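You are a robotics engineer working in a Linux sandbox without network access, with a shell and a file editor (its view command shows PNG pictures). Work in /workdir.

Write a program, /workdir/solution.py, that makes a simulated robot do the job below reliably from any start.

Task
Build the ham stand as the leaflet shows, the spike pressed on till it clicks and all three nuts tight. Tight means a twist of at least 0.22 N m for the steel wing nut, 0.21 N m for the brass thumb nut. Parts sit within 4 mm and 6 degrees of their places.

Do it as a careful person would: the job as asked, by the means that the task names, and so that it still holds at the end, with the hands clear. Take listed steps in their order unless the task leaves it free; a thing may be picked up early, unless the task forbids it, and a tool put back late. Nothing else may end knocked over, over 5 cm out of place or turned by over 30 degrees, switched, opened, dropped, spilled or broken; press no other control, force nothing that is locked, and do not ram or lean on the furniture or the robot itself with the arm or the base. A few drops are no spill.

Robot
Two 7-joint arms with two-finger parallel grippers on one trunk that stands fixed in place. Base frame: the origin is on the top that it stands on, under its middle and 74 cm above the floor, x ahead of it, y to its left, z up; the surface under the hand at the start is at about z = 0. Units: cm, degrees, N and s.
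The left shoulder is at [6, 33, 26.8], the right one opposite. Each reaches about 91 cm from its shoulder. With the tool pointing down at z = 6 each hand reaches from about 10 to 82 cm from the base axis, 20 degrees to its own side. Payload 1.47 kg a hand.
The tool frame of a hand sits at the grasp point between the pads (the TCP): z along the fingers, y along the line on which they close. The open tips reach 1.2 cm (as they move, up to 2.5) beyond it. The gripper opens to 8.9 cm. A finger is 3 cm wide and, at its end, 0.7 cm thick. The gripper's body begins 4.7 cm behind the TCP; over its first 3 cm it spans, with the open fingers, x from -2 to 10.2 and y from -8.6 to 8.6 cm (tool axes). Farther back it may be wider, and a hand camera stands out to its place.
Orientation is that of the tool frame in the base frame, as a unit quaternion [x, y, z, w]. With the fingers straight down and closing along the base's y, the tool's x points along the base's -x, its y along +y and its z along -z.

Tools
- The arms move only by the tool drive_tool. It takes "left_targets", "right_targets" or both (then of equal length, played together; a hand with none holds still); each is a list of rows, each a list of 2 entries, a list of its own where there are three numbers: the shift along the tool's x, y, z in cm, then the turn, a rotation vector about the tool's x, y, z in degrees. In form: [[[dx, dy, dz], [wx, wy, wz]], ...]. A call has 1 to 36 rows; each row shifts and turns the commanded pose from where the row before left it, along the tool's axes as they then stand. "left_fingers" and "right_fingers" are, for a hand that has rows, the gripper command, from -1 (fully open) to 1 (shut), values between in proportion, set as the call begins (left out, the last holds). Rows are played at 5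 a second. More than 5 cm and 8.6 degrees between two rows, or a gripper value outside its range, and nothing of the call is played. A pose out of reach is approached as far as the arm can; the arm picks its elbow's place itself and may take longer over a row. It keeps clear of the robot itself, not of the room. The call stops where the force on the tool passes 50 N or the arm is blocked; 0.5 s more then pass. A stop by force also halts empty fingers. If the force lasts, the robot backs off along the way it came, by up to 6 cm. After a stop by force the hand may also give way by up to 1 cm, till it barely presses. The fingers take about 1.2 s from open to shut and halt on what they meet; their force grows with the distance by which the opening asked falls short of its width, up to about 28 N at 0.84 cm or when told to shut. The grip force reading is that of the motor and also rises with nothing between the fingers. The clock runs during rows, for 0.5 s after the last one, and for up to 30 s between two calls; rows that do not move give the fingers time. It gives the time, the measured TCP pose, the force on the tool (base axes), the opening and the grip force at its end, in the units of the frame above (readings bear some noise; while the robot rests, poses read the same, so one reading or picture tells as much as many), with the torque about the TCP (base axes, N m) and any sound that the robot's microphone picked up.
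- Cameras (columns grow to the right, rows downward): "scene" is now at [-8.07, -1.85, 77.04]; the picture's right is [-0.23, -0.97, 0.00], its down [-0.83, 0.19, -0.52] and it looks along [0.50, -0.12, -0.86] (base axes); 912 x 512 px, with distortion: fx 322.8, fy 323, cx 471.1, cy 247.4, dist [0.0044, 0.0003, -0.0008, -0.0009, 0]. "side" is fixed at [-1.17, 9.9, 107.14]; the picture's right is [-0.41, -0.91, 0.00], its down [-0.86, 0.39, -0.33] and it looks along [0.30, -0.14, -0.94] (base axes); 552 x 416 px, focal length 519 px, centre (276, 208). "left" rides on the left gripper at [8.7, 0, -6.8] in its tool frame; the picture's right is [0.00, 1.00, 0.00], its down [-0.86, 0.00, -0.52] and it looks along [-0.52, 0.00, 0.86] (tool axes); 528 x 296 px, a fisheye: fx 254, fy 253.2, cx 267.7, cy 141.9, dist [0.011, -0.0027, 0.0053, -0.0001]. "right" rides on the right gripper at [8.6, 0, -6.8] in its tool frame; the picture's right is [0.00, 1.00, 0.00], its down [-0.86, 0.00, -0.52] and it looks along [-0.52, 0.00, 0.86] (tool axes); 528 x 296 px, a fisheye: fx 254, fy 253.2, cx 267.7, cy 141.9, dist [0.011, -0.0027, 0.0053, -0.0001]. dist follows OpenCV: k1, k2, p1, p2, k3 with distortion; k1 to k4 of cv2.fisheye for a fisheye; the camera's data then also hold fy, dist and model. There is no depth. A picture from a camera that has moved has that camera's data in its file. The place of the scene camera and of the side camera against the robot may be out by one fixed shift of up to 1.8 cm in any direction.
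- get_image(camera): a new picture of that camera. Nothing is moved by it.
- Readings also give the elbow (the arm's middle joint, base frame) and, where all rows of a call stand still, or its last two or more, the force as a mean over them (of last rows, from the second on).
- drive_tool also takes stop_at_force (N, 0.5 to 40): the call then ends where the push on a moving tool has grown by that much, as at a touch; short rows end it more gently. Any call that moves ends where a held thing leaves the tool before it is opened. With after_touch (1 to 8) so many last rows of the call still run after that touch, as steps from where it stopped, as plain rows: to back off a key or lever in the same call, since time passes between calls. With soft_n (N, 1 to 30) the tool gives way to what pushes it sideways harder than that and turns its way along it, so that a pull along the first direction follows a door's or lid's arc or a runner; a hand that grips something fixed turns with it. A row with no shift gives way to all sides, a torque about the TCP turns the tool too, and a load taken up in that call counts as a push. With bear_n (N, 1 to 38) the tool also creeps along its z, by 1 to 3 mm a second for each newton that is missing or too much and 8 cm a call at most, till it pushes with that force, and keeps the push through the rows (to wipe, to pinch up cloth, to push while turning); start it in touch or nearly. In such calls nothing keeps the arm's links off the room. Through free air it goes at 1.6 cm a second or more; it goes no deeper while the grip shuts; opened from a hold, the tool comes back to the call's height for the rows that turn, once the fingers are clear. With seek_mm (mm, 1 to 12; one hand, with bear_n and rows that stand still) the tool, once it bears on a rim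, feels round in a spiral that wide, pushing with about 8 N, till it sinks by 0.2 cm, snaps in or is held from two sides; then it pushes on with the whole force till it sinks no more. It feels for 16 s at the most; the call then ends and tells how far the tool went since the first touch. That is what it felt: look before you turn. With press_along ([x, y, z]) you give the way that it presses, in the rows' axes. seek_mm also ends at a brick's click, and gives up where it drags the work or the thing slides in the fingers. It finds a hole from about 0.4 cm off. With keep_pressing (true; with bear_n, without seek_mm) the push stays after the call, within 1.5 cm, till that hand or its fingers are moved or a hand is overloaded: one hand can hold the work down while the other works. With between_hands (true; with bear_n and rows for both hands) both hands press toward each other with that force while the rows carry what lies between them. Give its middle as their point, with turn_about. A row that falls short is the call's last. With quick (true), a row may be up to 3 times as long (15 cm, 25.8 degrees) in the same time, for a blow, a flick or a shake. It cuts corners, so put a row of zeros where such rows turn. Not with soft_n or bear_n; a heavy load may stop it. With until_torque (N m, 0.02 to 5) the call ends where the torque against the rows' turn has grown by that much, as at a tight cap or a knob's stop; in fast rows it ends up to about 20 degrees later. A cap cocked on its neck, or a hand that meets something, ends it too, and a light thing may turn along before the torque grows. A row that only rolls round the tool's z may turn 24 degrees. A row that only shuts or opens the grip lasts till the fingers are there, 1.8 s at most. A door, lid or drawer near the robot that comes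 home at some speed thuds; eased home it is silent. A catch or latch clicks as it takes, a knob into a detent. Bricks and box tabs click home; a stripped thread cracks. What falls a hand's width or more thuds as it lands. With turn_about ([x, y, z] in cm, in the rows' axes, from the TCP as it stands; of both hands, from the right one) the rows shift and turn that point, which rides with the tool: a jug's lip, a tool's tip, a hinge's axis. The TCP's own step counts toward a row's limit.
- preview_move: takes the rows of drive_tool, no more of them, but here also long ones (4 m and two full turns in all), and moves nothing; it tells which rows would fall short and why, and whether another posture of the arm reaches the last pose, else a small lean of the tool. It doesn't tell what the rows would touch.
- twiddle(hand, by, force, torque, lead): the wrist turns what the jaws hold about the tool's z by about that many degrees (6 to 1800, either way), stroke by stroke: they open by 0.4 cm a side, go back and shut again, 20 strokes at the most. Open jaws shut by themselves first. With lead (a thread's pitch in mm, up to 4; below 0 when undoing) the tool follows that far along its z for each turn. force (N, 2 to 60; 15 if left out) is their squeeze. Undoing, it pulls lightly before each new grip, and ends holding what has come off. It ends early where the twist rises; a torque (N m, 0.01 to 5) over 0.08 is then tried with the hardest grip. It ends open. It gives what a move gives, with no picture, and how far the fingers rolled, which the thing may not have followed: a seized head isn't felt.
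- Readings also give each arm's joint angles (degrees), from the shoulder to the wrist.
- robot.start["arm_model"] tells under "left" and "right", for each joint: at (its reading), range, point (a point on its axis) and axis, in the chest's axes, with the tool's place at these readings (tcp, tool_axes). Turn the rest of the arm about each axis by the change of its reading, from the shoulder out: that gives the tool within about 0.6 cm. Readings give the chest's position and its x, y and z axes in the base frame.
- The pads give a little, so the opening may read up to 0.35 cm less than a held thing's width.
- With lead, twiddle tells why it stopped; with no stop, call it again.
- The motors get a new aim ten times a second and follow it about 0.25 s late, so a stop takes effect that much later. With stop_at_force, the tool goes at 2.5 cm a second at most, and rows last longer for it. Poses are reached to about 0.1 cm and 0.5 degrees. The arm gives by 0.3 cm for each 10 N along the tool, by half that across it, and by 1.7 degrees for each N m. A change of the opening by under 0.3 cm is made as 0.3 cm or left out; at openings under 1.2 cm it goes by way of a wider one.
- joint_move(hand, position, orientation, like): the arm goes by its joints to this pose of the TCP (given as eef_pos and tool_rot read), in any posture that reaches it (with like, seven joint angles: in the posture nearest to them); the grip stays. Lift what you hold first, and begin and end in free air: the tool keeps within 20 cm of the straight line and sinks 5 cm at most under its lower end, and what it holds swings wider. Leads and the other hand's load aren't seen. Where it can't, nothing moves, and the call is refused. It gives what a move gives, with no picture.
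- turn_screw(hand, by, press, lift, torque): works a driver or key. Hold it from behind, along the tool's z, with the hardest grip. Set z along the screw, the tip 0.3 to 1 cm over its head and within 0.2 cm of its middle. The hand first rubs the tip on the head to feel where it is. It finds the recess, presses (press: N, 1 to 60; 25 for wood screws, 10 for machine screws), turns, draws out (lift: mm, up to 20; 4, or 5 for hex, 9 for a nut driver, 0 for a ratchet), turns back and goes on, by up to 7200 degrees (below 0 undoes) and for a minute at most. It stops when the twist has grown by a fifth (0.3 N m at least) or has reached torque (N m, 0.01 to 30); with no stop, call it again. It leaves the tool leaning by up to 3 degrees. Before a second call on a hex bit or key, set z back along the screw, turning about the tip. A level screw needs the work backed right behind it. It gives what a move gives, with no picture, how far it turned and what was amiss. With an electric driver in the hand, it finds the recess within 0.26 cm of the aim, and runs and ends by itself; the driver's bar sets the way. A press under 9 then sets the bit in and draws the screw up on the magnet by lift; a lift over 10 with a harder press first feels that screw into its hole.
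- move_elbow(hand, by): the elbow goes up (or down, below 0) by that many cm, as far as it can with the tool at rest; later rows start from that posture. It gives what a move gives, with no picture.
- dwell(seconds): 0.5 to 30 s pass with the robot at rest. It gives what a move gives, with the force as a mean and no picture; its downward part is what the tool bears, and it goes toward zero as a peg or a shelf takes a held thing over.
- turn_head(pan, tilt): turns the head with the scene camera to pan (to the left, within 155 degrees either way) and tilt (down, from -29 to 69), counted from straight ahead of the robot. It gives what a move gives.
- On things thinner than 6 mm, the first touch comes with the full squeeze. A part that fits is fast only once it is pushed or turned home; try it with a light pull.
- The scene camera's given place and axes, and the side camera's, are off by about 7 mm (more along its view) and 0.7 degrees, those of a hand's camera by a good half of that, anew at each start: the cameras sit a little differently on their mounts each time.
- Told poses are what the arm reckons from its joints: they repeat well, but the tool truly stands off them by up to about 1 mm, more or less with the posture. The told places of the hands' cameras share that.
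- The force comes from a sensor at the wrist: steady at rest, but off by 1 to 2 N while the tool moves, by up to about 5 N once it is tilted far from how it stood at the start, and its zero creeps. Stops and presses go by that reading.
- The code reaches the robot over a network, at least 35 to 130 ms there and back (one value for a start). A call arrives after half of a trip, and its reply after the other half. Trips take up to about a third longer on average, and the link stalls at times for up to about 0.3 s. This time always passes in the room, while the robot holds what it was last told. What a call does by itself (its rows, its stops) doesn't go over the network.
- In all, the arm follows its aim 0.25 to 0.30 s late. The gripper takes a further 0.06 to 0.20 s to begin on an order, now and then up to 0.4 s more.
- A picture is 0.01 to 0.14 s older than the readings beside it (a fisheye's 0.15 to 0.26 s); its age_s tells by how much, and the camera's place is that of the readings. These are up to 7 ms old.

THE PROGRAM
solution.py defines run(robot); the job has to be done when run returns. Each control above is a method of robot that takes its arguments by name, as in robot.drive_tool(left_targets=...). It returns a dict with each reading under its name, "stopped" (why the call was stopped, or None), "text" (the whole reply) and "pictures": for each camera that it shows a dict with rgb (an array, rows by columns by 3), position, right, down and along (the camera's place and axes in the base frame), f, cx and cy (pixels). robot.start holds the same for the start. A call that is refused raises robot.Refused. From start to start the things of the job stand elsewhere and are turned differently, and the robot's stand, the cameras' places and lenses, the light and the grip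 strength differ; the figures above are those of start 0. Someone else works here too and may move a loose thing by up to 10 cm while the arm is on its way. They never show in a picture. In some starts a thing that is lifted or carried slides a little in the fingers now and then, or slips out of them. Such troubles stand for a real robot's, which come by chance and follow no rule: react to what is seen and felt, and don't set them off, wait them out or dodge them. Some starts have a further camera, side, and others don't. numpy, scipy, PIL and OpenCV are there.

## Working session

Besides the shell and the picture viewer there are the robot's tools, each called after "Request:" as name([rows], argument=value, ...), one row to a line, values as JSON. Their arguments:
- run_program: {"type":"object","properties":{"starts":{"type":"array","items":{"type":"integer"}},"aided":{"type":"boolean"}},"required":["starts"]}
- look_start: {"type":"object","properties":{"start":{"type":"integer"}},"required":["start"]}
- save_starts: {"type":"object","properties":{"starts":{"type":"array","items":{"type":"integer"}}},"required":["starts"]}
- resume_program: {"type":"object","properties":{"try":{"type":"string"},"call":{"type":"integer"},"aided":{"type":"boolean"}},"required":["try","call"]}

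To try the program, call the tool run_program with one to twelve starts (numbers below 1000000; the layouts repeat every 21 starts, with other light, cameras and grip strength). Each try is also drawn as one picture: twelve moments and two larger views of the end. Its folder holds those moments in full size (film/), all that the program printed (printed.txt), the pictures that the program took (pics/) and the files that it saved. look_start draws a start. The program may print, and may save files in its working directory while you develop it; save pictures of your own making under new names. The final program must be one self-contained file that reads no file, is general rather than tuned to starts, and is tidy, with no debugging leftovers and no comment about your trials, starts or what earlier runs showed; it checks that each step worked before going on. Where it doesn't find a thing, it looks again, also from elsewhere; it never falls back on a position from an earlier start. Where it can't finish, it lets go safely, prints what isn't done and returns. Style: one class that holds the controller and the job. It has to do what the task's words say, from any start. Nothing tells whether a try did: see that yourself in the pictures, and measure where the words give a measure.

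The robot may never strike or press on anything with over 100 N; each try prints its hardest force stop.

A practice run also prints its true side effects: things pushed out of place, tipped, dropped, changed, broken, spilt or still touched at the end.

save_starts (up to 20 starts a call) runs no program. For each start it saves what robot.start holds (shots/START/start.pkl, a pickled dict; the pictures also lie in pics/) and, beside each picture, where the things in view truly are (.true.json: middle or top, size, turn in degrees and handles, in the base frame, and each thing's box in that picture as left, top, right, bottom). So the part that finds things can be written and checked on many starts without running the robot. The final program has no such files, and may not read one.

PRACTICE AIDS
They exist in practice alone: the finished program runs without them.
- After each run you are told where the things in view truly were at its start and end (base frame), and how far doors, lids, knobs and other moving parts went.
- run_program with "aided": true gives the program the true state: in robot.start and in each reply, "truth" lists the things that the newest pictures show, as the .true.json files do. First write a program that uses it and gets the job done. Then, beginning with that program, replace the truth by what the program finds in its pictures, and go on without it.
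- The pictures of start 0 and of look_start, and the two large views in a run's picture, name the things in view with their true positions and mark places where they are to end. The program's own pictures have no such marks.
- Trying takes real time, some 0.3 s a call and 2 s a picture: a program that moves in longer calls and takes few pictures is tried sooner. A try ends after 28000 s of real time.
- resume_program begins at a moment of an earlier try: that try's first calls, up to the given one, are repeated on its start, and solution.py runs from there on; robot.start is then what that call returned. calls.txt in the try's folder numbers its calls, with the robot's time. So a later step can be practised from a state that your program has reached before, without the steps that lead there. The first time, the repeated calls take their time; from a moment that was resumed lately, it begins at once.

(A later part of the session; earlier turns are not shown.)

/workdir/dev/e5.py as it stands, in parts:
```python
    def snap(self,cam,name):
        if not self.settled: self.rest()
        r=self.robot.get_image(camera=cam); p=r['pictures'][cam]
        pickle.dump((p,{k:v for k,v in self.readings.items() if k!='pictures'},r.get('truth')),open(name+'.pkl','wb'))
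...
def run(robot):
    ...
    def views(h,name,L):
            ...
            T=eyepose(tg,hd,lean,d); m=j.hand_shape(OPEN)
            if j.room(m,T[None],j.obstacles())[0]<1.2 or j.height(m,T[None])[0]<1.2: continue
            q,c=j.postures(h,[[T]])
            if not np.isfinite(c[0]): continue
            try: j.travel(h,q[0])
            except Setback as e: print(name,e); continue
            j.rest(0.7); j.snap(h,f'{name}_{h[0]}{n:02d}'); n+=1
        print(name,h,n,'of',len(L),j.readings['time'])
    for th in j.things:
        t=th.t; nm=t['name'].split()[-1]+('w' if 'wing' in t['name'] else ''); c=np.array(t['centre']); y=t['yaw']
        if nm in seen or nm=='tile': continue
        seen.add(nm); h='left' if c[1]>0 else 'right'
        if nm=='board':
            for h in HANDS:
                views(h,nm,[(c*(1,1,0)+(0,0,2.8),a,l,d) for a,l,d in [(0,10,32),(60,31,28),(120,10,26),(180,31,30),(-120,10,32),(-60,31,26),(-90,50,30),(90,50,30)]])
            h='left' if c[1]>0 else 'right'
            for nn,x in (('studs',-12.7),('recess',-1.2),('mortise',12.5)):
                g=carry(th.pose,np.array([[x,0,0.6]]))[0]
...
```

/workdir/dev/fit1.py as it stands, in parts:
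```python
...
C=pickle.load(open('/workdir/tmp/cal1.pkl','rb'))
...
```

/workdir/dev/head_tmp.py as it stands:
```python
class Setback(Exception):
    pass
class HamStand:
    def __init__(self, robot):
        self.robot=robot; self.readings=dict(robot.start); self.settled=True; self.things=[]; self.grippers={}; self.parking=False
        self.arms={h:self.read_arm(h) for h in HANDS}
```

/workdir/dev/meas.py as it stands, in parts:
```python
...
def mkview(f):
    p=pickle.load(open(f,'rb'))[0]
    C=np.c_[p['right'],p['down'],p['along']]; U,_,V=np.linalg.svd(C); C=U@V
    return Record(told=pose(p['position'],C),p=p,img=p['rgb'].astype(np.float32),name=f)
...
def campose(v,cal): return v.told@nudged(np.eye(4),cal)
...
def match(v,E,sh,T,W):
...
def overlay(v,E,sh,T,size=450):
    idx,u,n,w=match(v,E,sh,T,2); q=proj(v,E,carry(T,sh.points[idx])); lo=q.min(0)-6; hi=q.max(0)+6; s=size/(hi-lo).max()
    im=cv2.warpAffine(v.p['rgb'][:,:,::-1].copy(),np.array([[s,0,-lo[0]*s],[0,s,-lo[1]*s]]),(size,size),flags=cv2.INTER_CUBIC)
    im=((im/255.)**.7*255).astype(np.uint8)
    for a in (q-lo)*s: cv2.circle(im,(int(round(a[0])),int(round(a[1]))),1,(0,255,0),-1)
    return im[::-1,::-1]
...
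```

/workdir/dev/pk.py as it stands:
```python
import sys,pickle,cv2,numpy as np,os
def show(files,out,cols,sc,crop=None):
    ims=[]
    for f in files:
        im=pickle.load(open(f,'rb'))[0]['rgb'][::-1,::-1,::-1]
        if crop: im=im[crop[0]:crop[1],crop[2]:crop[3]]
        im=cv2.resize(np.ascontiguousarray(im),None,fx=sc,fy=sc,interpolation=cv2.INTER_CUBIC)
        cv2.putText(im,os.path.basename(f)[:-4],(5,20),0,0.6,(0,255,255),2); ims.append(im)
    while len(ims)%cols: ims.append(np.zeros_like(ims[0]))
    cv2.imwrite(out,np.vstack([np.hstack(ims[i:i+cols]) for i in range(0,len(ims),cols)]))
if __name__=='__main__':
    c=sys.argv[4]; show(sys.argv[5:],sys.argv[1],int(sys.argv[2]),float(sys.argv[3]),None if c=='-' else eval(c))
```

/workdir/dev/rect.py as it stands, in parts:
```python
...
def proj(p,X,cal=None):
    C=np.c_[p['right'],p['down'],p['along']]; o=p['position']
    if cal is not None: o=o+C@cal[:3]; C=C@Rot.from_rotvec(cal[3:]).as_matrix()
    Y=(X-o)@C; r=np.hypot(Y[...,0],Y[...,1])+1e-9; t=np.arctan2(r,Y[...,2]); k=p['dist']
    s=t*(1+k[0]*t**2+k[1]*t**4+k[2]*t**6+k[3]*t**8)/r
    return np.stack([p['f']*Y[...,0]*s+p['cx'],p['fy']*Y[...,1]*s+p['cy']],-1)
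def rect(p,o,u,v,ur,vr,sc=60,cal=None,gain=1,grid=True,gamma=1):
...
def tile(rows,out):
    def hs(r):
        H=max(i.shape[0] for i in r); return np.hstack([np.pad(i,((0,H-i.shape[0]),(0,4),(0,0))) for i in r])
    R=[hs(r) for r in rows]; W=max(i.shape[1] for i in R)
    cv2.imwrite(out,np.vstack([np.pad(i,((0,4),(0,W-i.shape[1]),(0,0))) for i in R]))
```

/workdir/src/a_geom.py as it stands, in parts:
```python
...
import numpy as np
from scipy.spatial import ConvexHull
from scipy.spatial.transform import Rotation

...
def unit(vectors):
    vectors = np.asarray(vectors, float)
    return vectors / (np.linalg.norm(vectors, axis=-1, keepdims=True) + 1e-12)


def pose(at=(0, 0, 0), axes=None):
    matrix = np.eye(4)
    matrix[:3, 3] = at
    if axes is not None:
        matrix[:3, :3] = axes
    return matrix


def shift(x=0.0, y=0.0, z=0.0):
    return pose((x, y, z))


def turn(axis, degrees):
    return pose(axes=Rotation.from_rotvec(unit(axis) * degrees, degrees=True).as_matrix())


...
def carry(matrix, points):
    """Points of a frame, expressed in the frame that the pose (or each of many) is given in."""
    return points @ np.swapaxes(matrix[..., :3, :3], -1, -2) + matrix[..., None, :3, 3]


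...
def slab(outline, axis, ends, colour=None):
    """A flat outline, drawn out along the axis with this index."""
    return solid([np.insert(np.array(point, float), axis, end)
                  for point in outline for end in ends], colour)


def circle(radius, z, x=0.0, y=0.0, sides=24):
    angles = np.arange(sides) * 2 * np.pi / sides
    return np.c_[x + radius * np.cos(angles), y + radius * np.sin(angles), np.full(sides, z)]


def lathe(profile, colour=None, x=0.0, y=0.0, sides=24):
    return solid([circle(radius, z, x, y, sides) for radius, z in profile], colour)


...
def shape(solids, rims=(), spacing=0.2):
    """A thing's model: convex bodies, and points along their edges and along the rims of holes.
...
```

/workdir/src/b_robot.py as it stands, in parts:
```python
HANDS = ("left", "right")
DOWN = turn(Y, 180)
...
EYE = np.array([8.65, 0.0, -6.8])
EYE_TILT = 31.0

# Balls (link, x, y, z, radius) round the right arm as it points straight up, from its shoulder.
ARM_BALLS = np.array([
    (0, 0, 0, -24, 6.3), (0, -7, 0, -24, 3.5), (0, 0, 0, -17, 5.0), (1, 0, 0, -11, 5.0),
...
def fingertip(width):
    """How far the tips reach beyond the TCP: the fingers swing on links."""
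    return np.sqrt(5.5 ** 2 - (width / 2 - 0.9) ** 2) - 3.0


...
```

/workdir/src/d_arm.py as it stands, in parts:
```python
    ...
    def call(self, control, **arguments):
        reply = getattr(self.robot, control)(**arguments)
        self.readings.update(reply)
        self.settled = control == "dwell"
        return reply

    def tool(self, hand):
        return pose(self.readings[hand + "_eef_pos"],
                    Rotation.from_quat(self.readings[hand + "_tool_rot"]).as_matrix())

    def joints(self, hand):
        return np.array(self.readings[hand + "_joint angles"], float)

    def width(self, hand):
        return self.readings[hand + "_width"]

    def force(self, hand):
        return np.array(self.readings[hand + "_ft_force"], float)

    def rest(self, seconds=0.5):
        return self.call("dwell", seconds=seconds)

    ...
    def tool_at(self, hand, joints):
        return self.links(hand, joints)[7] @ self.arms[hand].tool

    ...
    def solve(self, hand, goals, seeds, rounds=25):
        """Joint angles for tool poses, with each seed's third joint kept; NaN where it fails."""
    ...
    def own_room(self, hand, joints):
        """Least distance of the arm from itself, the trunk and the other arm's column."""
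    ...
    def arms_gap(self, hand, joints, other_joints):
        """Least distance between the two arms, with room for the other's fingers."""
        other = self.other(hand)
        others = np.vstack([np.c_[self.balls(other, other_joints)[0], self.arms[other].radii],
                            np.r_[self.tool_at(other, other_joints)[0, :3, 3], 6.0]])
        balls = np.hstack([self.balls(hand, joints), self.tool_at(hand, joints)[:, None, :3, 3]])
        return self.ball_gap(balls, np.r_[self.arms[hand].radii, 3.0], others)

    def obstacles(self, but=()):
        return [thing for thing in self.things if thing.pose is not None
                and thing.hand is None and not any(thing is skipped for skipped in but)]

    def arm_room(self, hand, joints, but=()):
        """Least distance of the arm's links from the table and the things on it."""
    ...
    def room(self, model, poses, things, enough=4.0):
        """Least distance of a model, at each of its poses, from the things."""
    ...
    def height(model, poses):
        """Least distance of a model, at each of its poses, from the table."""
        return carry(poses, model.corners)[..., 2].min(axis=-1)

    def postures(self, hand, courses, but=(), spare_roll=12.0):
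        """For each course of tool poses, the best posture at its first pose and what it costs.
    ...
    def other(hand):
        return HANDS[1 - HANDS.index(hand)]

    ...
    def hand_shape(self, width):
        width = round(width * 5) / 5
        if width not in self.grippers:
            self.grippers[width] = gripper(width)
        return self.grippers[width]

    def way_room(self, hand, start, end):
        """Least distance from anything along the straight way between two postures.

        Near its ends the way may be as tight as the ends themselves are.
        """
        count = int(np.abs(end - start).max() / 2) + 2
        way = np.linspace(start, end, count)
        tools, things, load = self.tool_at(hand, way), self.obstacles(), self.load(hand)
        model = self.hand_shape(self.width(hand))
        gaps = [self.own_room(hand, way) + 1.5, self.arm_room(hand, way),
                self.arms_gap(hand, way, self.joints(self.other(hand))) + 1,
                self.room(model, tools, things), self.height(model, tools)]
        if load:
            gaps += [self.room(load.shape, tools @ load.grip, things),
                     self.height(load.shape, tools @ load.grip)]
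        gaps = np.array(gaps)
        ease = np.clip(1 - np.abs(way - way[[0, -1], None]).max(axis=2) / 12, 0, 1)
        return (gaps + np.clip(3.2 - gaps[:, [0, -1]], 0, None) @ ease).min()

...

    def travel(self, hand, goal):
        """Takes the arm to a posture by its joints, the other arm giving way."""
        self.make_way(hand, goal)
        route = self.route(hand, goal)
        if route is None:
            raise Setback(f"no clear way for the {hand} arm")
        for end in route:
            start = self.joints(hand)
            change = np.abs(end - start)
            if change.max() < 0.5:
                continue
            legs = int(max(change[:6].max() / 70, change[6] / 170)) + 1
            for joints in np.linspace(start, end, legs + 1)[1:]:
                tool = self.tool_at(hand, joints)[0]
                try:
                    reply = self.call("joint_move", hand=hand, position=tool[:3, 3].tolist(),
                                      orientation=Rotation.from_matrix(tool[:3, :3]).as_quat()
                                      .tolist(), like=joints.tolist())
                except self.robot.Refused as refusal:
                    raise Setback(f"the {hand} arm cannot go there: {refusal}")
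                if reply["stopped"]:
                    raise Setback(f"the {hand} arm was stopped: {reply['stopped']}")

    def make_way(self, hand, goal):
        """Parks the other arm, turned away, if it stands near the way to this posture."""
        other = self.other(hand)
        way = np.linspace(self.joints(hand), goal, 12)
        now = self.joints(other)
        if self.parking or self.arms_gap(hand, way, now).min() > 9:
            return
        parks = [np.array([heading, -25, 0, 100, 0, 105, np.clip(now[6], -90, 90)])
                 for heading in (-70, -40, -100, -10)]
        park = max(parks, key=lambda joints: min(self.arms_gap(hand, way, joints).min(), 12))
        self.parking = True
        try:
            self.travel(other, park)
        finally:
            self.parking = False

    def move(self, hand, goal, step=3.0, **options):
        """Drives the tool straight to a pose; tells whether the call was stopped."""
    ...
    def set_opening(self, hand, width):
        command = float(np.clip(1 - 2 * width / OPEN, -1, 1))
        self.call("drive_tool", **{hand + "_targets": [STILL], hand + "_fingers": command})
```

View /workdir/tmp/m.png

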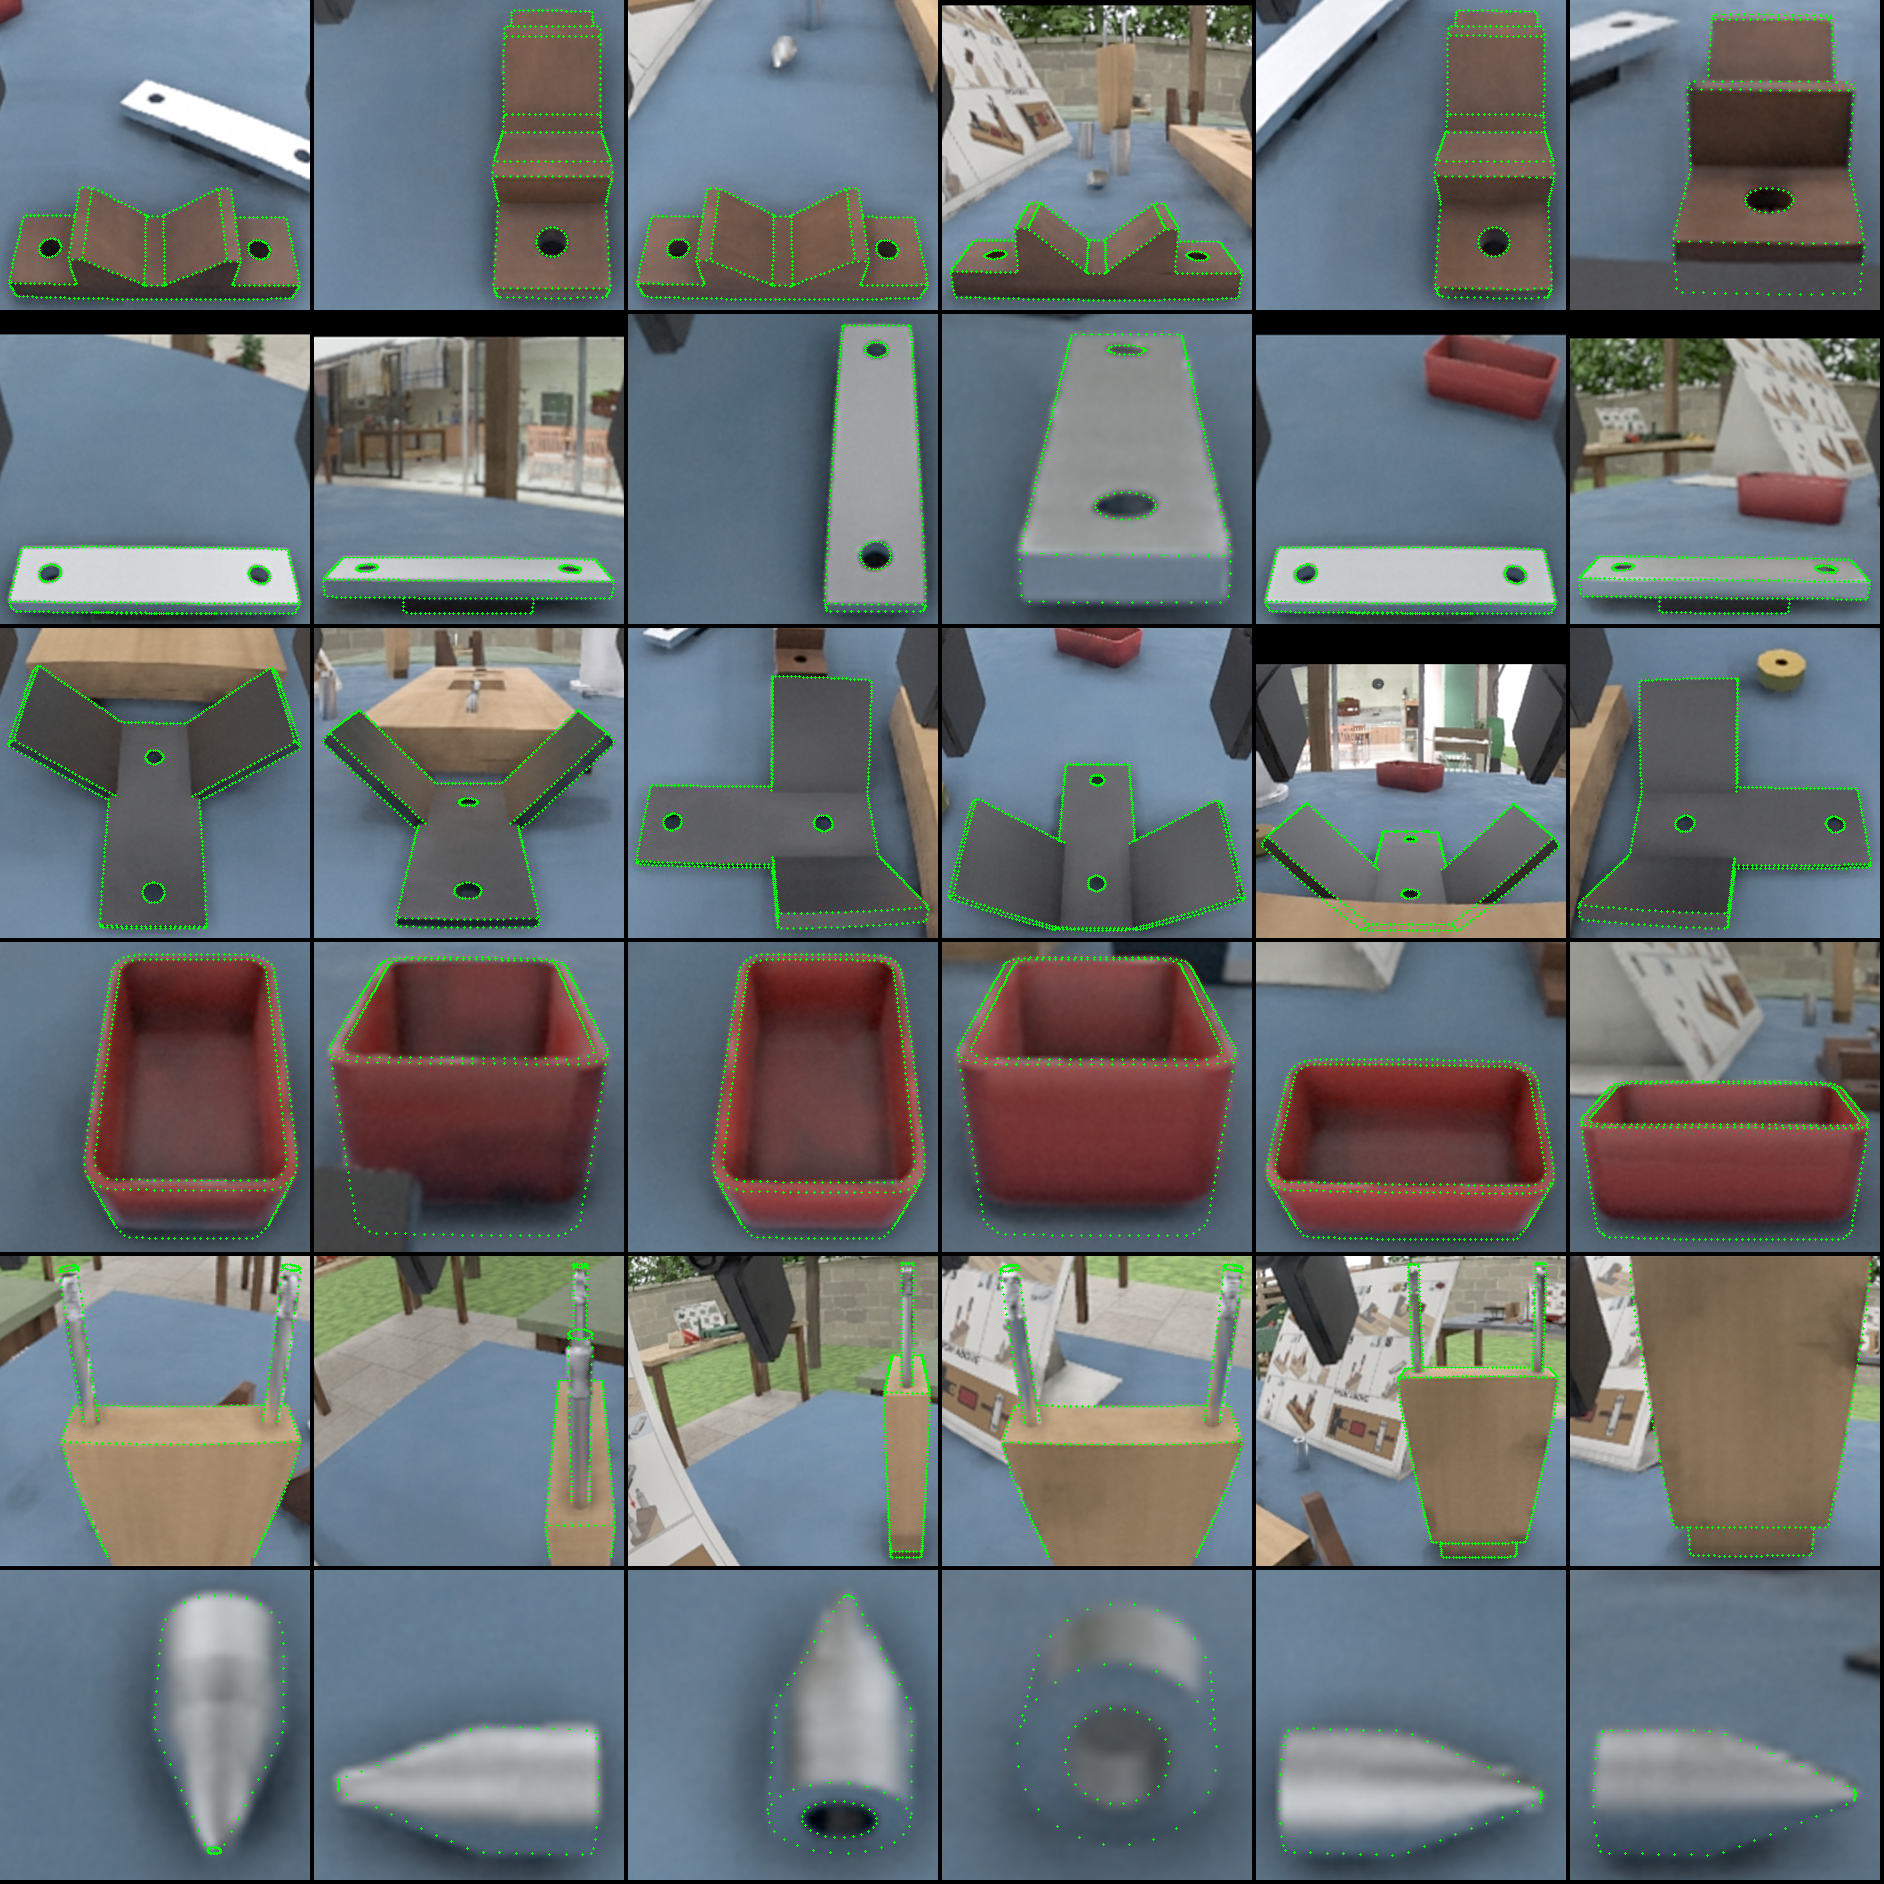

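```bash
cd /workdir && python3 - <<'EOF'
s=open('dev/e5.py').read()
a=s.index("    for th in j.things:\n        t=th.t")
s=s[:a]+'''    B=j.things[0]
    def touch(h,p,name):
        best=None
        Ts=[pose(p+Z*(2.5+2))@turn(Z,a)@DOWN for a in range(0,360,30)]
        q,c=j.postures(h,[[T] for T in Ts]); c+=np.abs(q[:,6])/200
        c[j.room(j.hand_shape(1),np.array(Ts),j.obstacles([B]))<1]=np.inf
        k=c.argmin()
        if not np.isfinite(c[k]): print('no',name); return
        j.travel(h,q[k]); j.set_opening(h,0); j.move(h,shift(z=-1.3)@Ts[k]); j.rest(); f0=j.force(h)
        r=j.call('drive_tool',**{h+'_targets':[[[0,0,.08],[0,0,0]]]*25},stop_at_force=2.0)
        o=[]
        for i in range(5):
            j.rest(); o.append((round(j.tool(h)[2,3]-fingertip(j.width(h)),3),round((j.force(h)-f0)[2],1)))
            j.call('drive_tool',**{h+'_targets':[[[0,0,.07 if i<2 else -.1],[0,0,0]]]})
        print(name,h,r['stopped'],j.width(h),[(float(a),float(b)) for a,b in o])
        j.move(h,shift(z=8)@j.tool(h)); 
    for h in HANDS:
        s=1 if h=='left' else -1
        touch(h,carry(B.pose,np.array([[4*(-s)+2,4,.9]]))[0],'board')
        touch(h,carry(B.pose,np.array([[-14*s,12,-2.2]]))[0]*(1,1,0),'table')
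        j.move(h,shift(z=6)@j.tool(h))
        for w in (0,1,2,3,4,5,6,7,8,9):
            j.set_opening(h,w); j.rest(.6); j.snap(h,f'fing_{h[0]}{w}')
        views(h,'board',[(B.pose[:3,3]+(0,0,.8),a,l,d) for a,l,d in [(0,10,32),(60,31,28),(120,10,26),(180,31,30),(-120,10,32),(-60,31,26),(-90,60,30),(90,60,30)]])
    for i,nm,h in ((4,'brace','right'),(10,'nutw','right'),(12,'nut','left'),(5,'spacer','left')):
        t=j.things[i].t; c=np.array(t['centre']); y=t['yaw']; print(t['name'])
        d=17 if nm=='brace' else 13.5
        views(h,nm,[(c,y+a,l,d) for a in (0,90,180,270) for l in (38,68)]+[(c,y+a,3,d+2) for a in (0,90)])
'''
open('dev/e6.py','w').write(s)
EOF
cat src/a_geom.py src/b_robot.py dev/head_tmp.py src/d_arm.py dev/e6.py > solution.py
```

```text
(no output)
```

Request:
run_program(starts=[7], aided=true)

```text
start 7: the program crashed; ended at 30 s after 23 calls; force stops 0; side effects: none; picture: runs/010_start7/film.png
truly, at the start (base frame, cm): ham stand board middle [27.2, 0.0, 2.2], turned -90.0 degrees; wooden upright middle [38.1, -28.3, 12.2], turned 1.0 degrees; dark brace middle [29.2, -31.7, 4.6], turned -71.0 degrees; steel spacer middle [43.5, -24.0, 2.2], turned 4.0 degrees; dark brace middle [46.5, -36.6, 4.6], turned -107.0 degrees; steel spacer middle [18.9, -27.7, 2.2], turned 121.0 degrees; hoof saddle middle [43.3, 20.4, 1.5], turned -135.0 degrees; clamp bar middle [39.0, 34.7, 0.8], turned 56.0 degrees; red drip cup middle [20.8, 49.8, 1.7], turned -109.0 degrees; black cradle middle [23.6, 31.2, 2.3], turned 168.0 degrees; steel wing nut middle [44.4, 0.4, 0.9], turned 136.0 degrees; steel wing nut middle [30.9, -44.4, 0.9], turned 61.0 degrees; brass thumb nut middle [55.4, 34.1, 0.9], turned 145.0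 degrees; blunt spike middle [44.1, 47.0, 0.8], turned -74.0 degrees; leaflet middle [63.1, 7.9, 13.3], turned -87.0 degrees
truly, at the end (base frame, cm): ham stand board middle [27.2, 0.0, 2.2], turned -90.0 degrees; wooden upright middle [38.1, -28.3, 12.2], turned 1.0 degrees; dark brace middle [29.2, -31.7, 4.6], turned -71.0 degrees; steel spacer middle [43.5, -24.0, 2.2], turned 4.0 degrees; dark brace middle [46.5, -36.6, 4.6], turned -107.0 degrees; steel spacer middle [18.9, -27.7, 2.2], turned 121.0 degrees; hoof saddle middle [43.3, 20.4, 1.5], turned -135.0 degrees; clamp bar middle [39.0, 34.7, 0.8], turned 56.0 degrees; red drip cup middle [20.8, 49.8, 1.7], turned -109.0 degrees; black cradle middle [23.6, 31.2, 2.3], turned 168.0 degrees; steel wing nut middle [44.4, 0.4, 0.9], turned 136.0 degrees; steel wing nut middle [30.9, -44.4, 0.9], turned 61.0 degrees; brass thumb nut middle [55.4, 34.1, 0.9], turned 145.0 degrees; blunt spike middle [44.1, 47.0, 0.8], turned -74.0 degrees; leaflet middle [63.1, 7.9, 13.3], turned -87.0 degrees
board left stopped in row 12 (left hand): the force on the tool changed by as much as was asked; the commanded pose now lies on the row's line, as far along as the tool got 0.0 [(3.134, 0.3), (3.134, 2.7), (3.134, 2.6), (3.134, 0.5), (3.234, 0.1)]
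Traceback (most recent call last):
  File "solution.py", line 577, in run
    touch(h,carry(B.pose,np.array([[-14*s,12,-2.2]]))[0]*(1,1,0),'table')
    ~~~~~^^^^^^^^^^^^^^^^^^^^^^^^^^^^^^^^^^^^^^^^^^^^^^^^^^^^^^^^^^^^^^^^
  File "solution.py", line 566, in touch
    j.travel(h,q[k]); j.set_opening(h,0); j.move(h,shift(z=-1.3)@Ts[k]); j.rest(); f0=j.force(h)
    ~~~~~~~~^^^^^^^^
  File "solution.py", line 472, in travel
    raise Setback(f"no clear way for the {hand} arm")
<run_path>.Setback: no clear way for the left arm
```

```bash
cd /workdir && python3 - <<'EOF'
s=open('src/d_arm.py').read()
a=s.index("    def way_room(self"); b=s.index("    def travel(self")
new='''    def gaps(self, hand, postures):
        """For each posture, the distances that have to be kept on a way through free air."""
        tools, things, load = self.tool_at(hand, postures), self.obstacles(), self.load(hand)
        model = self.hand_shape(self.width(hand))
        gaps = [self.own_room(hand, postures) + 1.5, self.arm_room(hand, postures),
                self.arms_gap(hand, postures, self.joints(self.other(hand))) + 1,
                self.room(model, tools, things), self.height(model, tools)]
        if load:
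            gaps += [self.room(load.shape, tools @ load.grip, things),
                     self.height(load.shape, tools @ load.grip)]
        return np.array(gaps)

    def way_is_clear(self, hand, start, end):
        """Near its ends, the way between two postures may be as tight as the ends themselves."""
        way = np.linspace(start, end, int(np.abs(end - start).max() / 2) + 3)
        gaps = self.gaps(hand, way)
        ease = np.clip(1.3 - np.abs(way - way[[0, -1], None]).max(axis=2) / 12, 0, 1)
        allowance = np.clip(BERTH + 0.3 - gaps[:, [0, -1], None], 0, None) * ease
        return (gaps + allowance.max(axis=1)).min() > BERTH

    def raised(self, hand, joints):
        """Postures with the tool drawn back or lifted and, higher up, also made upright."""
        tool = self.tool_at(hand, joints)[0]
        lean = np.cross(tool[:3, 2], -Z)
        upright = pose(tool[:3, 3], turn(lean + 1e-9, np.degrees(np.arccos(
            np.clip(-tool[2, 2], -1, 1))))[:3, :3] @ tool[:3, :3])
        inward = unit((self.arms[hand].shoulder - tool[:3, 3]) * (1, 1, 0))
        goals = [goal for by in (5, 10, 16) for goal in (shift(z=by) @ tool, tool @ shift(z=-by))]
        goals += [pose(back * inward + Z * max(level - tool[2, 3], 0)) @ start
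                  for start in (tool, upright) for level in (24, 38, 52) for back in (0, 12, -10)]
        solved = self.solve(hand, np.array(goals), np.tile(joints, (len(goals), 1)))
        low, high = self.arms[hand].limits
        good = ((solved > low + 3) & (solved < high - 3) & (np.abs(solved - joints) < 100))
        solved = np.vstack([joints, np.unique(solved[good.all(axis=1)].round(1), axis=0)])
        gaps = self.gaps(hand, solved)
        return solved[(gaps > np.minimum(gaps[:, :1] - 0.2, BERTH)).all(axis=0)]

    def route(self, hand, goal):
        """The shortest clear chain of postures to the goal, by way of raised ones if need be."""
        start = self.joints(hand)
        high = [np.r_[joints[0] + joints[2], PARKED[1:6], joints[6]] for joints in (start, goal)]
        stops = np.vstack([self.raised(hand, start), high, self.raised(hand, goal)[::-1]])
        changes = np.abs(stops[:, None] - stops)
        costs = changes.max(axis=2) + 0.2 * changes.sum(axis=2) + 40
        cleared = set()
        for _ in range(250):
            _, before = dijkstra(costs, indices=0, return_predecessors=True)
            chain = [len(stops) - 1]
            while chain[0] > 0:
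                chain.insert(0, before[chain[0]])
            if chain[0] < 0:
                break
            for leg in set(zip(chain, chain[1:])) - cleared:
                if not self.way_is_clear(hand, *stops[list(leg)]):
                    costs[leg] = costs[leg[::-1]] = np.inf
                    break
                cleared.add(leg)
            else:
                return stops[chain[1:]]
        return None

'''
s=s[:a]+new+s[b:]
s=s.replace('''        parks = [np.array([heading, -25, 0, 100, 0, 105, np.clip(now[6], -90, 90)])
                 for heading in (-70, -40, -100, -10)]''','''        parks = [np.r_[heading, PARKED[1:6], np.clip(now[6], -90, 90)]
                 for heading in (-70, -40, -100, -10)]''')
open('src/d_arm.py','w').write(s)
s=open('src/b_robot.py').read()
s=s.replace("EYE_TILT = 31.0\n","EYE_TILT = 31.0\nPARKED = np.array([0, -25, 0, 100, 0, 105, 0.0])\nBERTH = 3.0\n")
open('src/b_robot.py','w').write(s)
s=open('src/a_geom.py').read()
s=s.replace("from scipy.spatial import ConvexHull\n","from scipy.sparse.csgraph import dijkstra\nfrom scipy.spatial import ConvexHull\n")
open('src/a_geom.py','w').write(s)
EOF
cat src/a_geom.py src/b_robot.py dev/head_tmp.py src/d_arm.py dev/e6.py > solution.py
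```

```text
(no output)
```

Request:
run_program(starts=[7], aided=true)

```text
start 7: the program ran to its end; ended at 282 s after 230 calls; force stops 0; side effects: none; picture: runs/011_start7/film.png
truly, at the start (base frame, cm): ham stand board middle [27.2, 0.0, 2.2], turned -90.0 degrees; wooden upright middle [38.1, -28.3, 12.2], turned 1.0 degrees; dark brace middle [29.2, -31.7, 4.6], turned -71.0 degrees; steel spacer middle [43.5, -24.0, 2.2], turned 4.0 degrees; dark brace middle [46.5, -36.6, 4.6], turned -107.0 degrees; steel spacer middle [18.9, -27.7, 2.2], turned 121.0 degrees; hoof saddle middle [43.3, 20.4, 1.5], turned -135.0 degrees; clamp bar middle [39.0, 34.7, 0.8], turned 56.0 degrees; red drip cup middle [20.8, 49.8, 1.7], turned -109.0 degrees; black cradle middle [23.6, 31.2, 2.3], turned 168.0 degrees; steel wing nut middle [44.4, 0.4, 0.9], turned 136.0 degrees; steel wing nut middle [30.9, -44.4, 0.9], turned 61.0 degrees; brass thumb nut middle [55.4, 34.1, 0.9], turned 145.0 degrees; blunt spike middle [44.1, 47.0, 0.8], turned -74.0 degrees; leaflet middle [63.1, 7.9, 13.3], turned -87.0 degrees
truly, at the end (base frame, cm): ham stand board middle [27.2, 0.0, 2.2], turned -90.0 degrees; wooden upright middle [38.1, -28.3, 12.2], turned 1.0 degrees; dark brace middle [29.2, -31.7, 4.6], turned -71.0 degrees; steel spacer middle [43.5, -24.0, 2.2], turned 4.0 degrees; dark brace middle [46.5, -36.6, 4.6], turned -107.0 degrees; steel spacer middle [18.9, -27.7, 2.2], turned 121.0 degrees; hoof saddle middle [43.3, 20.4, 1.5], turned -135.0 degrees; clamp bar middle [39.0, 34.7, 0.8], turned 56.0 degrees; red drip cup middle [20.8, 49.8, 1.7], turned -109.0 degrees; black cradle middle [23.6, 31.2, 2.3], turned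 168.0 degrees; steel wing nut middle [44.4, 0.4, 0.9], turned 136.0 degrees; steel wing nut middle [30.9, -44.4, 0.9], turned 61.0 degrees; brass thumb nut middle [55.4, 34.1, 0.9], turned 145.0 degrees; blunt spike middle [44.1, 47.0, 0.8], turned -74.0 degrees
board left stopped in row 12 (left hand): the force on the tool changed by as much as was asked; the commanded pose now lies on the row's line, as far along as the tool got 0.0 [(3.124, 0.6), (3.124, 2.8), (3.124, 2.8), (3.124, 2.9), (3.254, 0.2)]
table left stopped in row 11 (left hand): the force on the tool changed by as much as was asked; the commanded pose now lies on the row's line, as far along as the tool got 0.0 [(0.034, 0.4), (0.034, 3.0), (0.034, 3.0), (0.034, 0.2), (0.124, 0.0)]
board left 7 of 8 106.9
board right stopped in row 12 (right hand): the force on the tool changed by as much as was asked; the commanded pose now lies on the row's line, as far along as the tool got 0.0 [(3.164, 0.1), (3.164, 2.6), (3.164, 2.8), (3.164, 2.7), (3.254, -0.1)]
no table
board right 7 of 8 190.0
dark brace
brace right 3 of 10 208.2
steel wing nut
nutw right 2 of 10 229.9
brass thumb nut
nut left 2 of 10 242.2
steel spacer
spacer the left arm cannot go there: it found no way there; nothing moved
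spacer the right arm cannot go there: it found no way there; nothing moved
spacer the left arm cannot go there: it found no way there; nothing moved
spacer left 1 of 10 281.8
```

```bash
cd /workdir && tail -22 runs/011_start7/calls.txt | cut -c1-330; python3 dev/pk.py tmp/m.png 4 3.2 "(78,218,194,334)" runs/011_start7/brace*.pkl runs/011_start7/nut*.pkl runs/011_start7/spacer*.pkl; ls runs/005_start0/*.pkl runs/004_start0/*.pkl | xargs -n1 basename | tr '\n' ' '
```

```text
206 242.2 s dwell
207 242.3 s get_image
208 244.6 s joint_move
209 246.7 s joint_move
210 248.9 s joint_move
211 250.2 s joint_move
212 252.9 s joint_move
213 254.6 s joint_move
214 256.4 s joint_move
215 258.9 s joint_move
216 261.0 s joint_move
217 263.4 s joint_move
218 264.8 s joint_move
219 266.7 s joint_move
220 270.1 s joint_move
221 271.8 s joint_move
222 275.1 s joint_move
223 277.7 s joint_move
224 279.6 s joint_move
225 280.5 s joint_move
226 281.8 s dwell
227 281.8 s get_image
bar0.pkl bar1.pkl bar2.pkl bar3.pkl board0.pkl board1.pkl brace0.pkl brace1.pkl brace2.pkl brace3.pkl brass0.pkl brass1.pkl brass2.pkl cradle0.pkl cradle1.pkl cradle2.pkl cradle3.pkl cradle4.pkl cradle5.pkl cup0.pkl cup1.pkl cup2.pkl recess0.pkl recess1.pkl recess2.pkl saddle0.pkl saddle1.pkl saddle2.pkl saddle3.pkl slots0.pkl slots1.pkl slots2.pkl spacer0.pkl spacer1.pkl spike0.pkl spike1.pkl studs0.pkl studs1.pkl studs2.pkl upr0.pkl upr1.pkl upr2.pkl uprl0.pkl wing0.pkl wing1.pkl wing2.pkl g_back-1.pkl g_back0.25.pkl g_back1.pkl g_front.pkl g_side0.25.pkl g_side1.pkl g_side_open.pkl own-0.5.pkl own-1.pkl own0.25.pkl own0.5.pkl own0.75.pkl own0.pkl own1.pkl 
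```

View /workdir/tmp/m.png

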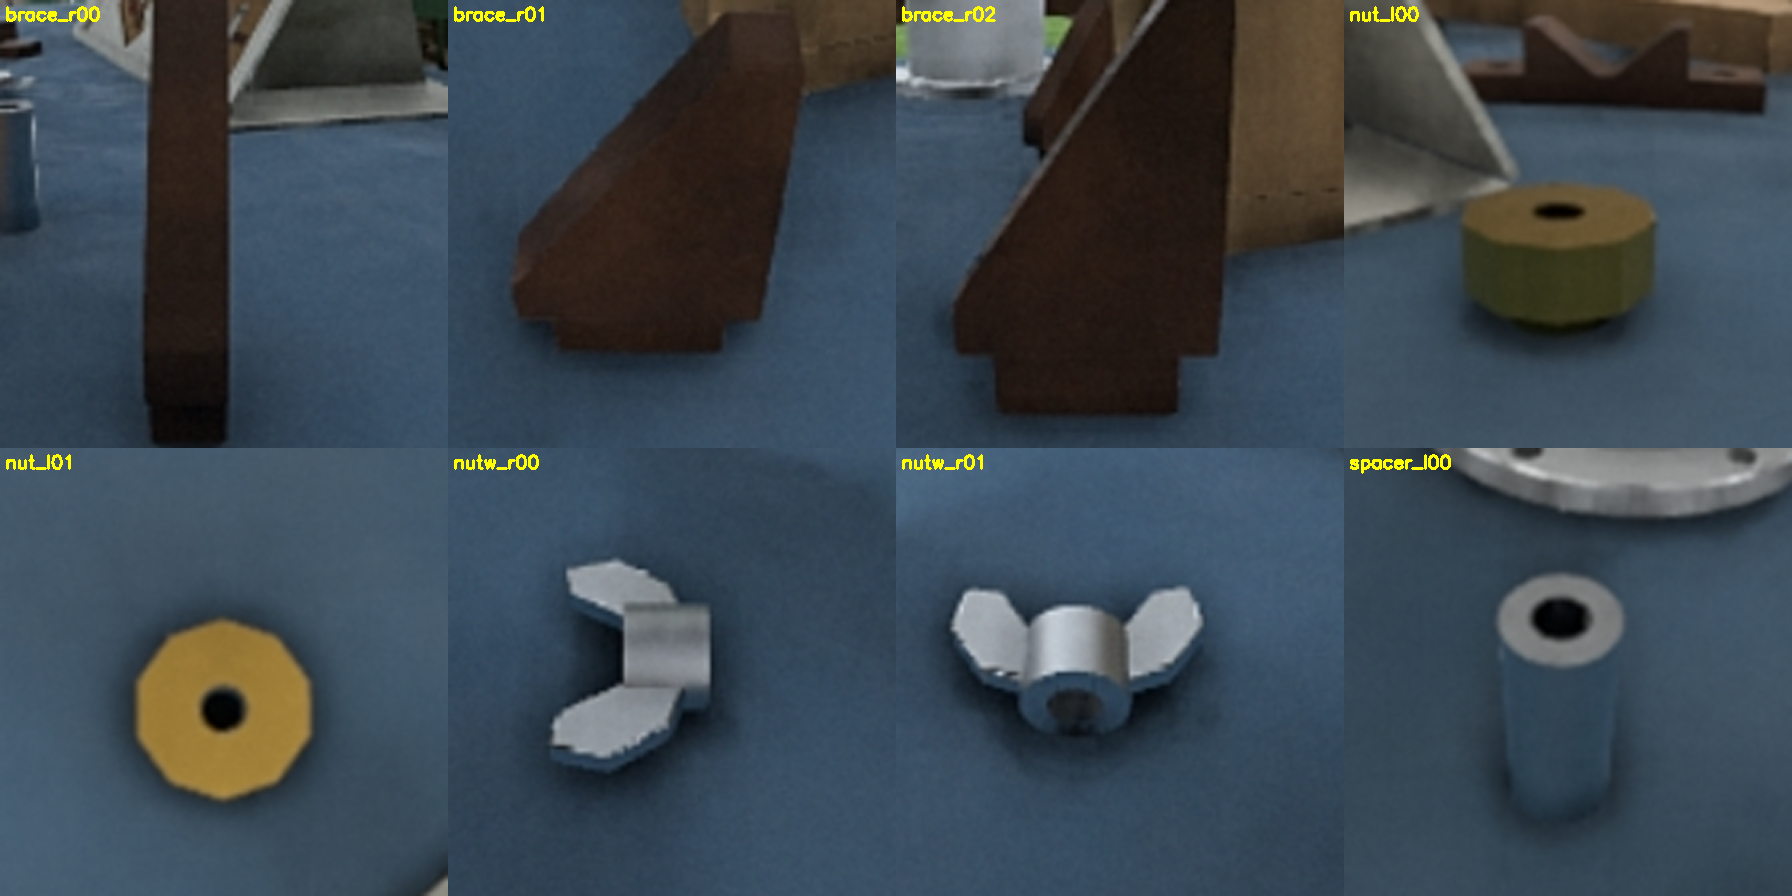

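```bash
cd /workdir && cat > dev/fit2.py <<'EOF'
from fit1 import *
BD=dict(h=2.8,rx=-1.2,rl=9.1,rw=5.7,mx=12.5,ml=2.88,mw=6.88,so=4.24,sl=4.06,sw=1.66)
D='/workdir/runs/011_start7'; tr=pickle.load(open(D+'/start.pkl','rb'))['truth']; K={}
for h in 'lr':
    V=[mkview(f) for f in sorted(glob.glob(f'{D}/board_{h}*.pkl'))]
    T,cal,_,_=solve(V,board,BD,shift(*tr[0]['centre'][:2],.33)@turn(Z,tr[0]['yaw']),np.zeros(6),fcal=True,Ws=(10,7,5,3,2),name=h); K[h]=cal
pickle.dump(K,open('/workdir/tmp/cal7.pkl','wb'))
def nut(d): return shape([lathe([(d['r'],d['c']),(d['r'],d['h'])],sides=10),lathe([(d['cr'],0),(d['cr'],d['c'])])],[(circle(d['hr'],d['h']),Z)])
def wing(d):
    o=[(0.7,d['z0']),(d['y1'],d['z1']),(d['y2'],d['z2']),(d['y3'],d['z3']),(d['y4'],d['z4']),(.7,d['z5'])]
    return shape([lathe([(d['r'],0),(d['r'],d['h'])])]+[slab([(s*y,z) for y,z in o],0,(-d['t'],d['t'])) for s in (1,-1)],[(circle(d['hr'],0),-Z),(circle(d['hr'],d['h']),Z)],0.1)
rows=[]
for n,h,mk,d,i,pre in (('brace','r',brace,dict(t0=-2,t1=2,w=.8,t=1.5,x0=-2.8,h=9.1,x1=-1.6,x2=2.8,k=2.7),4,[np.eye(4),turn(Z,180)]),('nut','l',nut,dict(r=1.6,c=.5,h=1.8,cr=.9,hr=.42),12,[np.eye(4),turn(Z,18)]),
   ('nutw','r',wing,dict(r=.85,h=1.4,t=.2,hr=.42,z0=.4,y1=1.5,z1=.7,y2=2.1,z2=1.55,y3=1.95,z3=2.4,y4=1.35,z4=2.25,z5=1.2),10,[turn(Z,a)@shift(z=.85)@turn(Y,90)@shift(z=-1.2) for a in (0,90,180,270)]),('spacer','l',spacer,dict(r=.9,h=4.4,hr=.43),5,[np.eye(4)])):
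    V=[mkview(f) for f in sorted(glob.glob(f'{D}/{n}_{h}*.pkl'))]; t=tr[i]; cal=K[h]
    Ts=[shift(*t['centre'][:2],.03)@turn(Z,t['yaw'])@p for p in pre]
    sc=[sum((m[3]*np.exp(-((proj(v,campose(v,cal),carry(T,mk(d).points[m[0]]))-m[1])**2).sum(1)/8)).mean() for v in V for m in [match(v,campose(v,cal),mk(d),T,3)]) for T in Ts]; print(n,np.round(sc,2)); T=Ts[np.argmax(sc)]
    T,_,_,_=solve(V,mk,d,T,cal,free=(0,1,5),Ws=(6,4,3),name=n)
    T,_,d,Jt=solve(V,mk,d,T,cal,free=(0,1,5),Ws=(5,4,3,2,2),fd=tuple(d),jit=0.02,name=n)
    rows+=[overlay(v,shift(*Jt[i])@campose(v,cal),mk(d),T,380) for i,v in enumerate(V)]
# rod tips
from rect import rect
D='/workdir/runs/009_start0'; cal=C[0,'r'][1]; T=shift(42.409,-47.844,0.06)@turn(Z,22.21)
r2=[rect(mkview(f'{D}/upright_r{k:02d}.pkl').p,T[:3,3],T[:3,1],Z,(y-1.2,y+1.2),(21.5,25),100,cal) for k in (0,3) for y in (4.3,-4.3)]
T=C[4,'l'][0]; cal=C[4,'l'][1]
r2+=[rect(mkview(f'/workdir/runs/009_start4/studs_l{k:02d}.pkl').p,T[:3,3]*(1,1,0)+(0,0,-.1),T[:3,0],Z,(x-1.2,x+1.2),(2,5.5),100,cal) for k in (2,) for x in (-16.4,-9.1)]
tile([rows[:4],rows[4:],r2],'/workdir/tmp/m.png')
EOF
cd dev && python3 fit2.py 2>&1 | grep -v '^ \[\|jit'
```

```text
<sys>:0: UserWarning: Gimbal lock detected. Setting third angle to zero since it is not possible to uniquely determine all angles.
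l pos [27.206  0.028  0.33 ] rot [-89.834   0.      0.   ] mad [0.234 0.135 0.167 0.271 0.123 0.207 0.177]
 cal [0.15  0.4   0.014] [-0.277 -0.124  0.118]
r pos [27.222  0.02   0.33 ] rot [-90.044   0.      0.   ] mad [0.212 0.168 0.103 0.177 0.114 0.288 0.17 ]
 cal [-0.42  -0.692  0.381] [-0.176 -0.03  -0.109]
brace [2.21 1.12]
brace pos [ 46.51  -36.689   0.03 ] rot [-107.158    0.       0.   ] mad [0.196 0.336 0.424]
brace pos [ 46.506 -36.663   0.03 ] rot [-107.221    0.       0.   ] mad [0.148 0.184 0.198]
  {'t0': -1.968, 't1': 1.976, 'w': 0.786, 't': 1.655, 'x0': -2.79, 'h': 9.063, 'x1': -1.573, 'x2': 2.755, 'k': 2.865}
nut [1.32 1.37]
nut pos [55.53  34.179  0.03 ] rot [164.743   0.      0.   ] mad [0.491 0.408]
nut pos [55.523 34.177  0.03 ] rot [163.143   0.      0.   ] mad [0.175 0.088]
  {'r': 1.611, 'c': 0.597, 'h': 1.801, 'cr': 0.88, 'hr': 0.392}
nutw [0.42 0.56 0.5  1.59]
nutw pos [43.555 -0.415  0.88 ] rot [46.071 90.     0.   ] mad [0.767 0.667]
nutw pos [43.574 -0.426  0.88 ] rot [46.462 90.     0.   ] mad [0.19  0.174]
  {'r': 0.862, 'h': 1.315, 't': 0.202, 'hr': 0.436, 'z0': 0.314, 'y1': 1.516, 'z1': 0.648, 'y2': 2.087, 'z2': 1.527, 'y3': 1.886, 'z3': 2.388, 'y4': 1.274, 'z4': 2.258, 'z5': 1.315}
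spacer [0.65]
spacer pos [ 18.865 -27.673   0.03 ] rot [124.041   0.      0.   ] mad [0.243]
spacer pos [ 18.909 -27.649   0.03 ] rot [107.649   0.      0.   ] mad [0.129]
  {'r': 0.91, 'h': 4.456, 'hr': 0.423}
```

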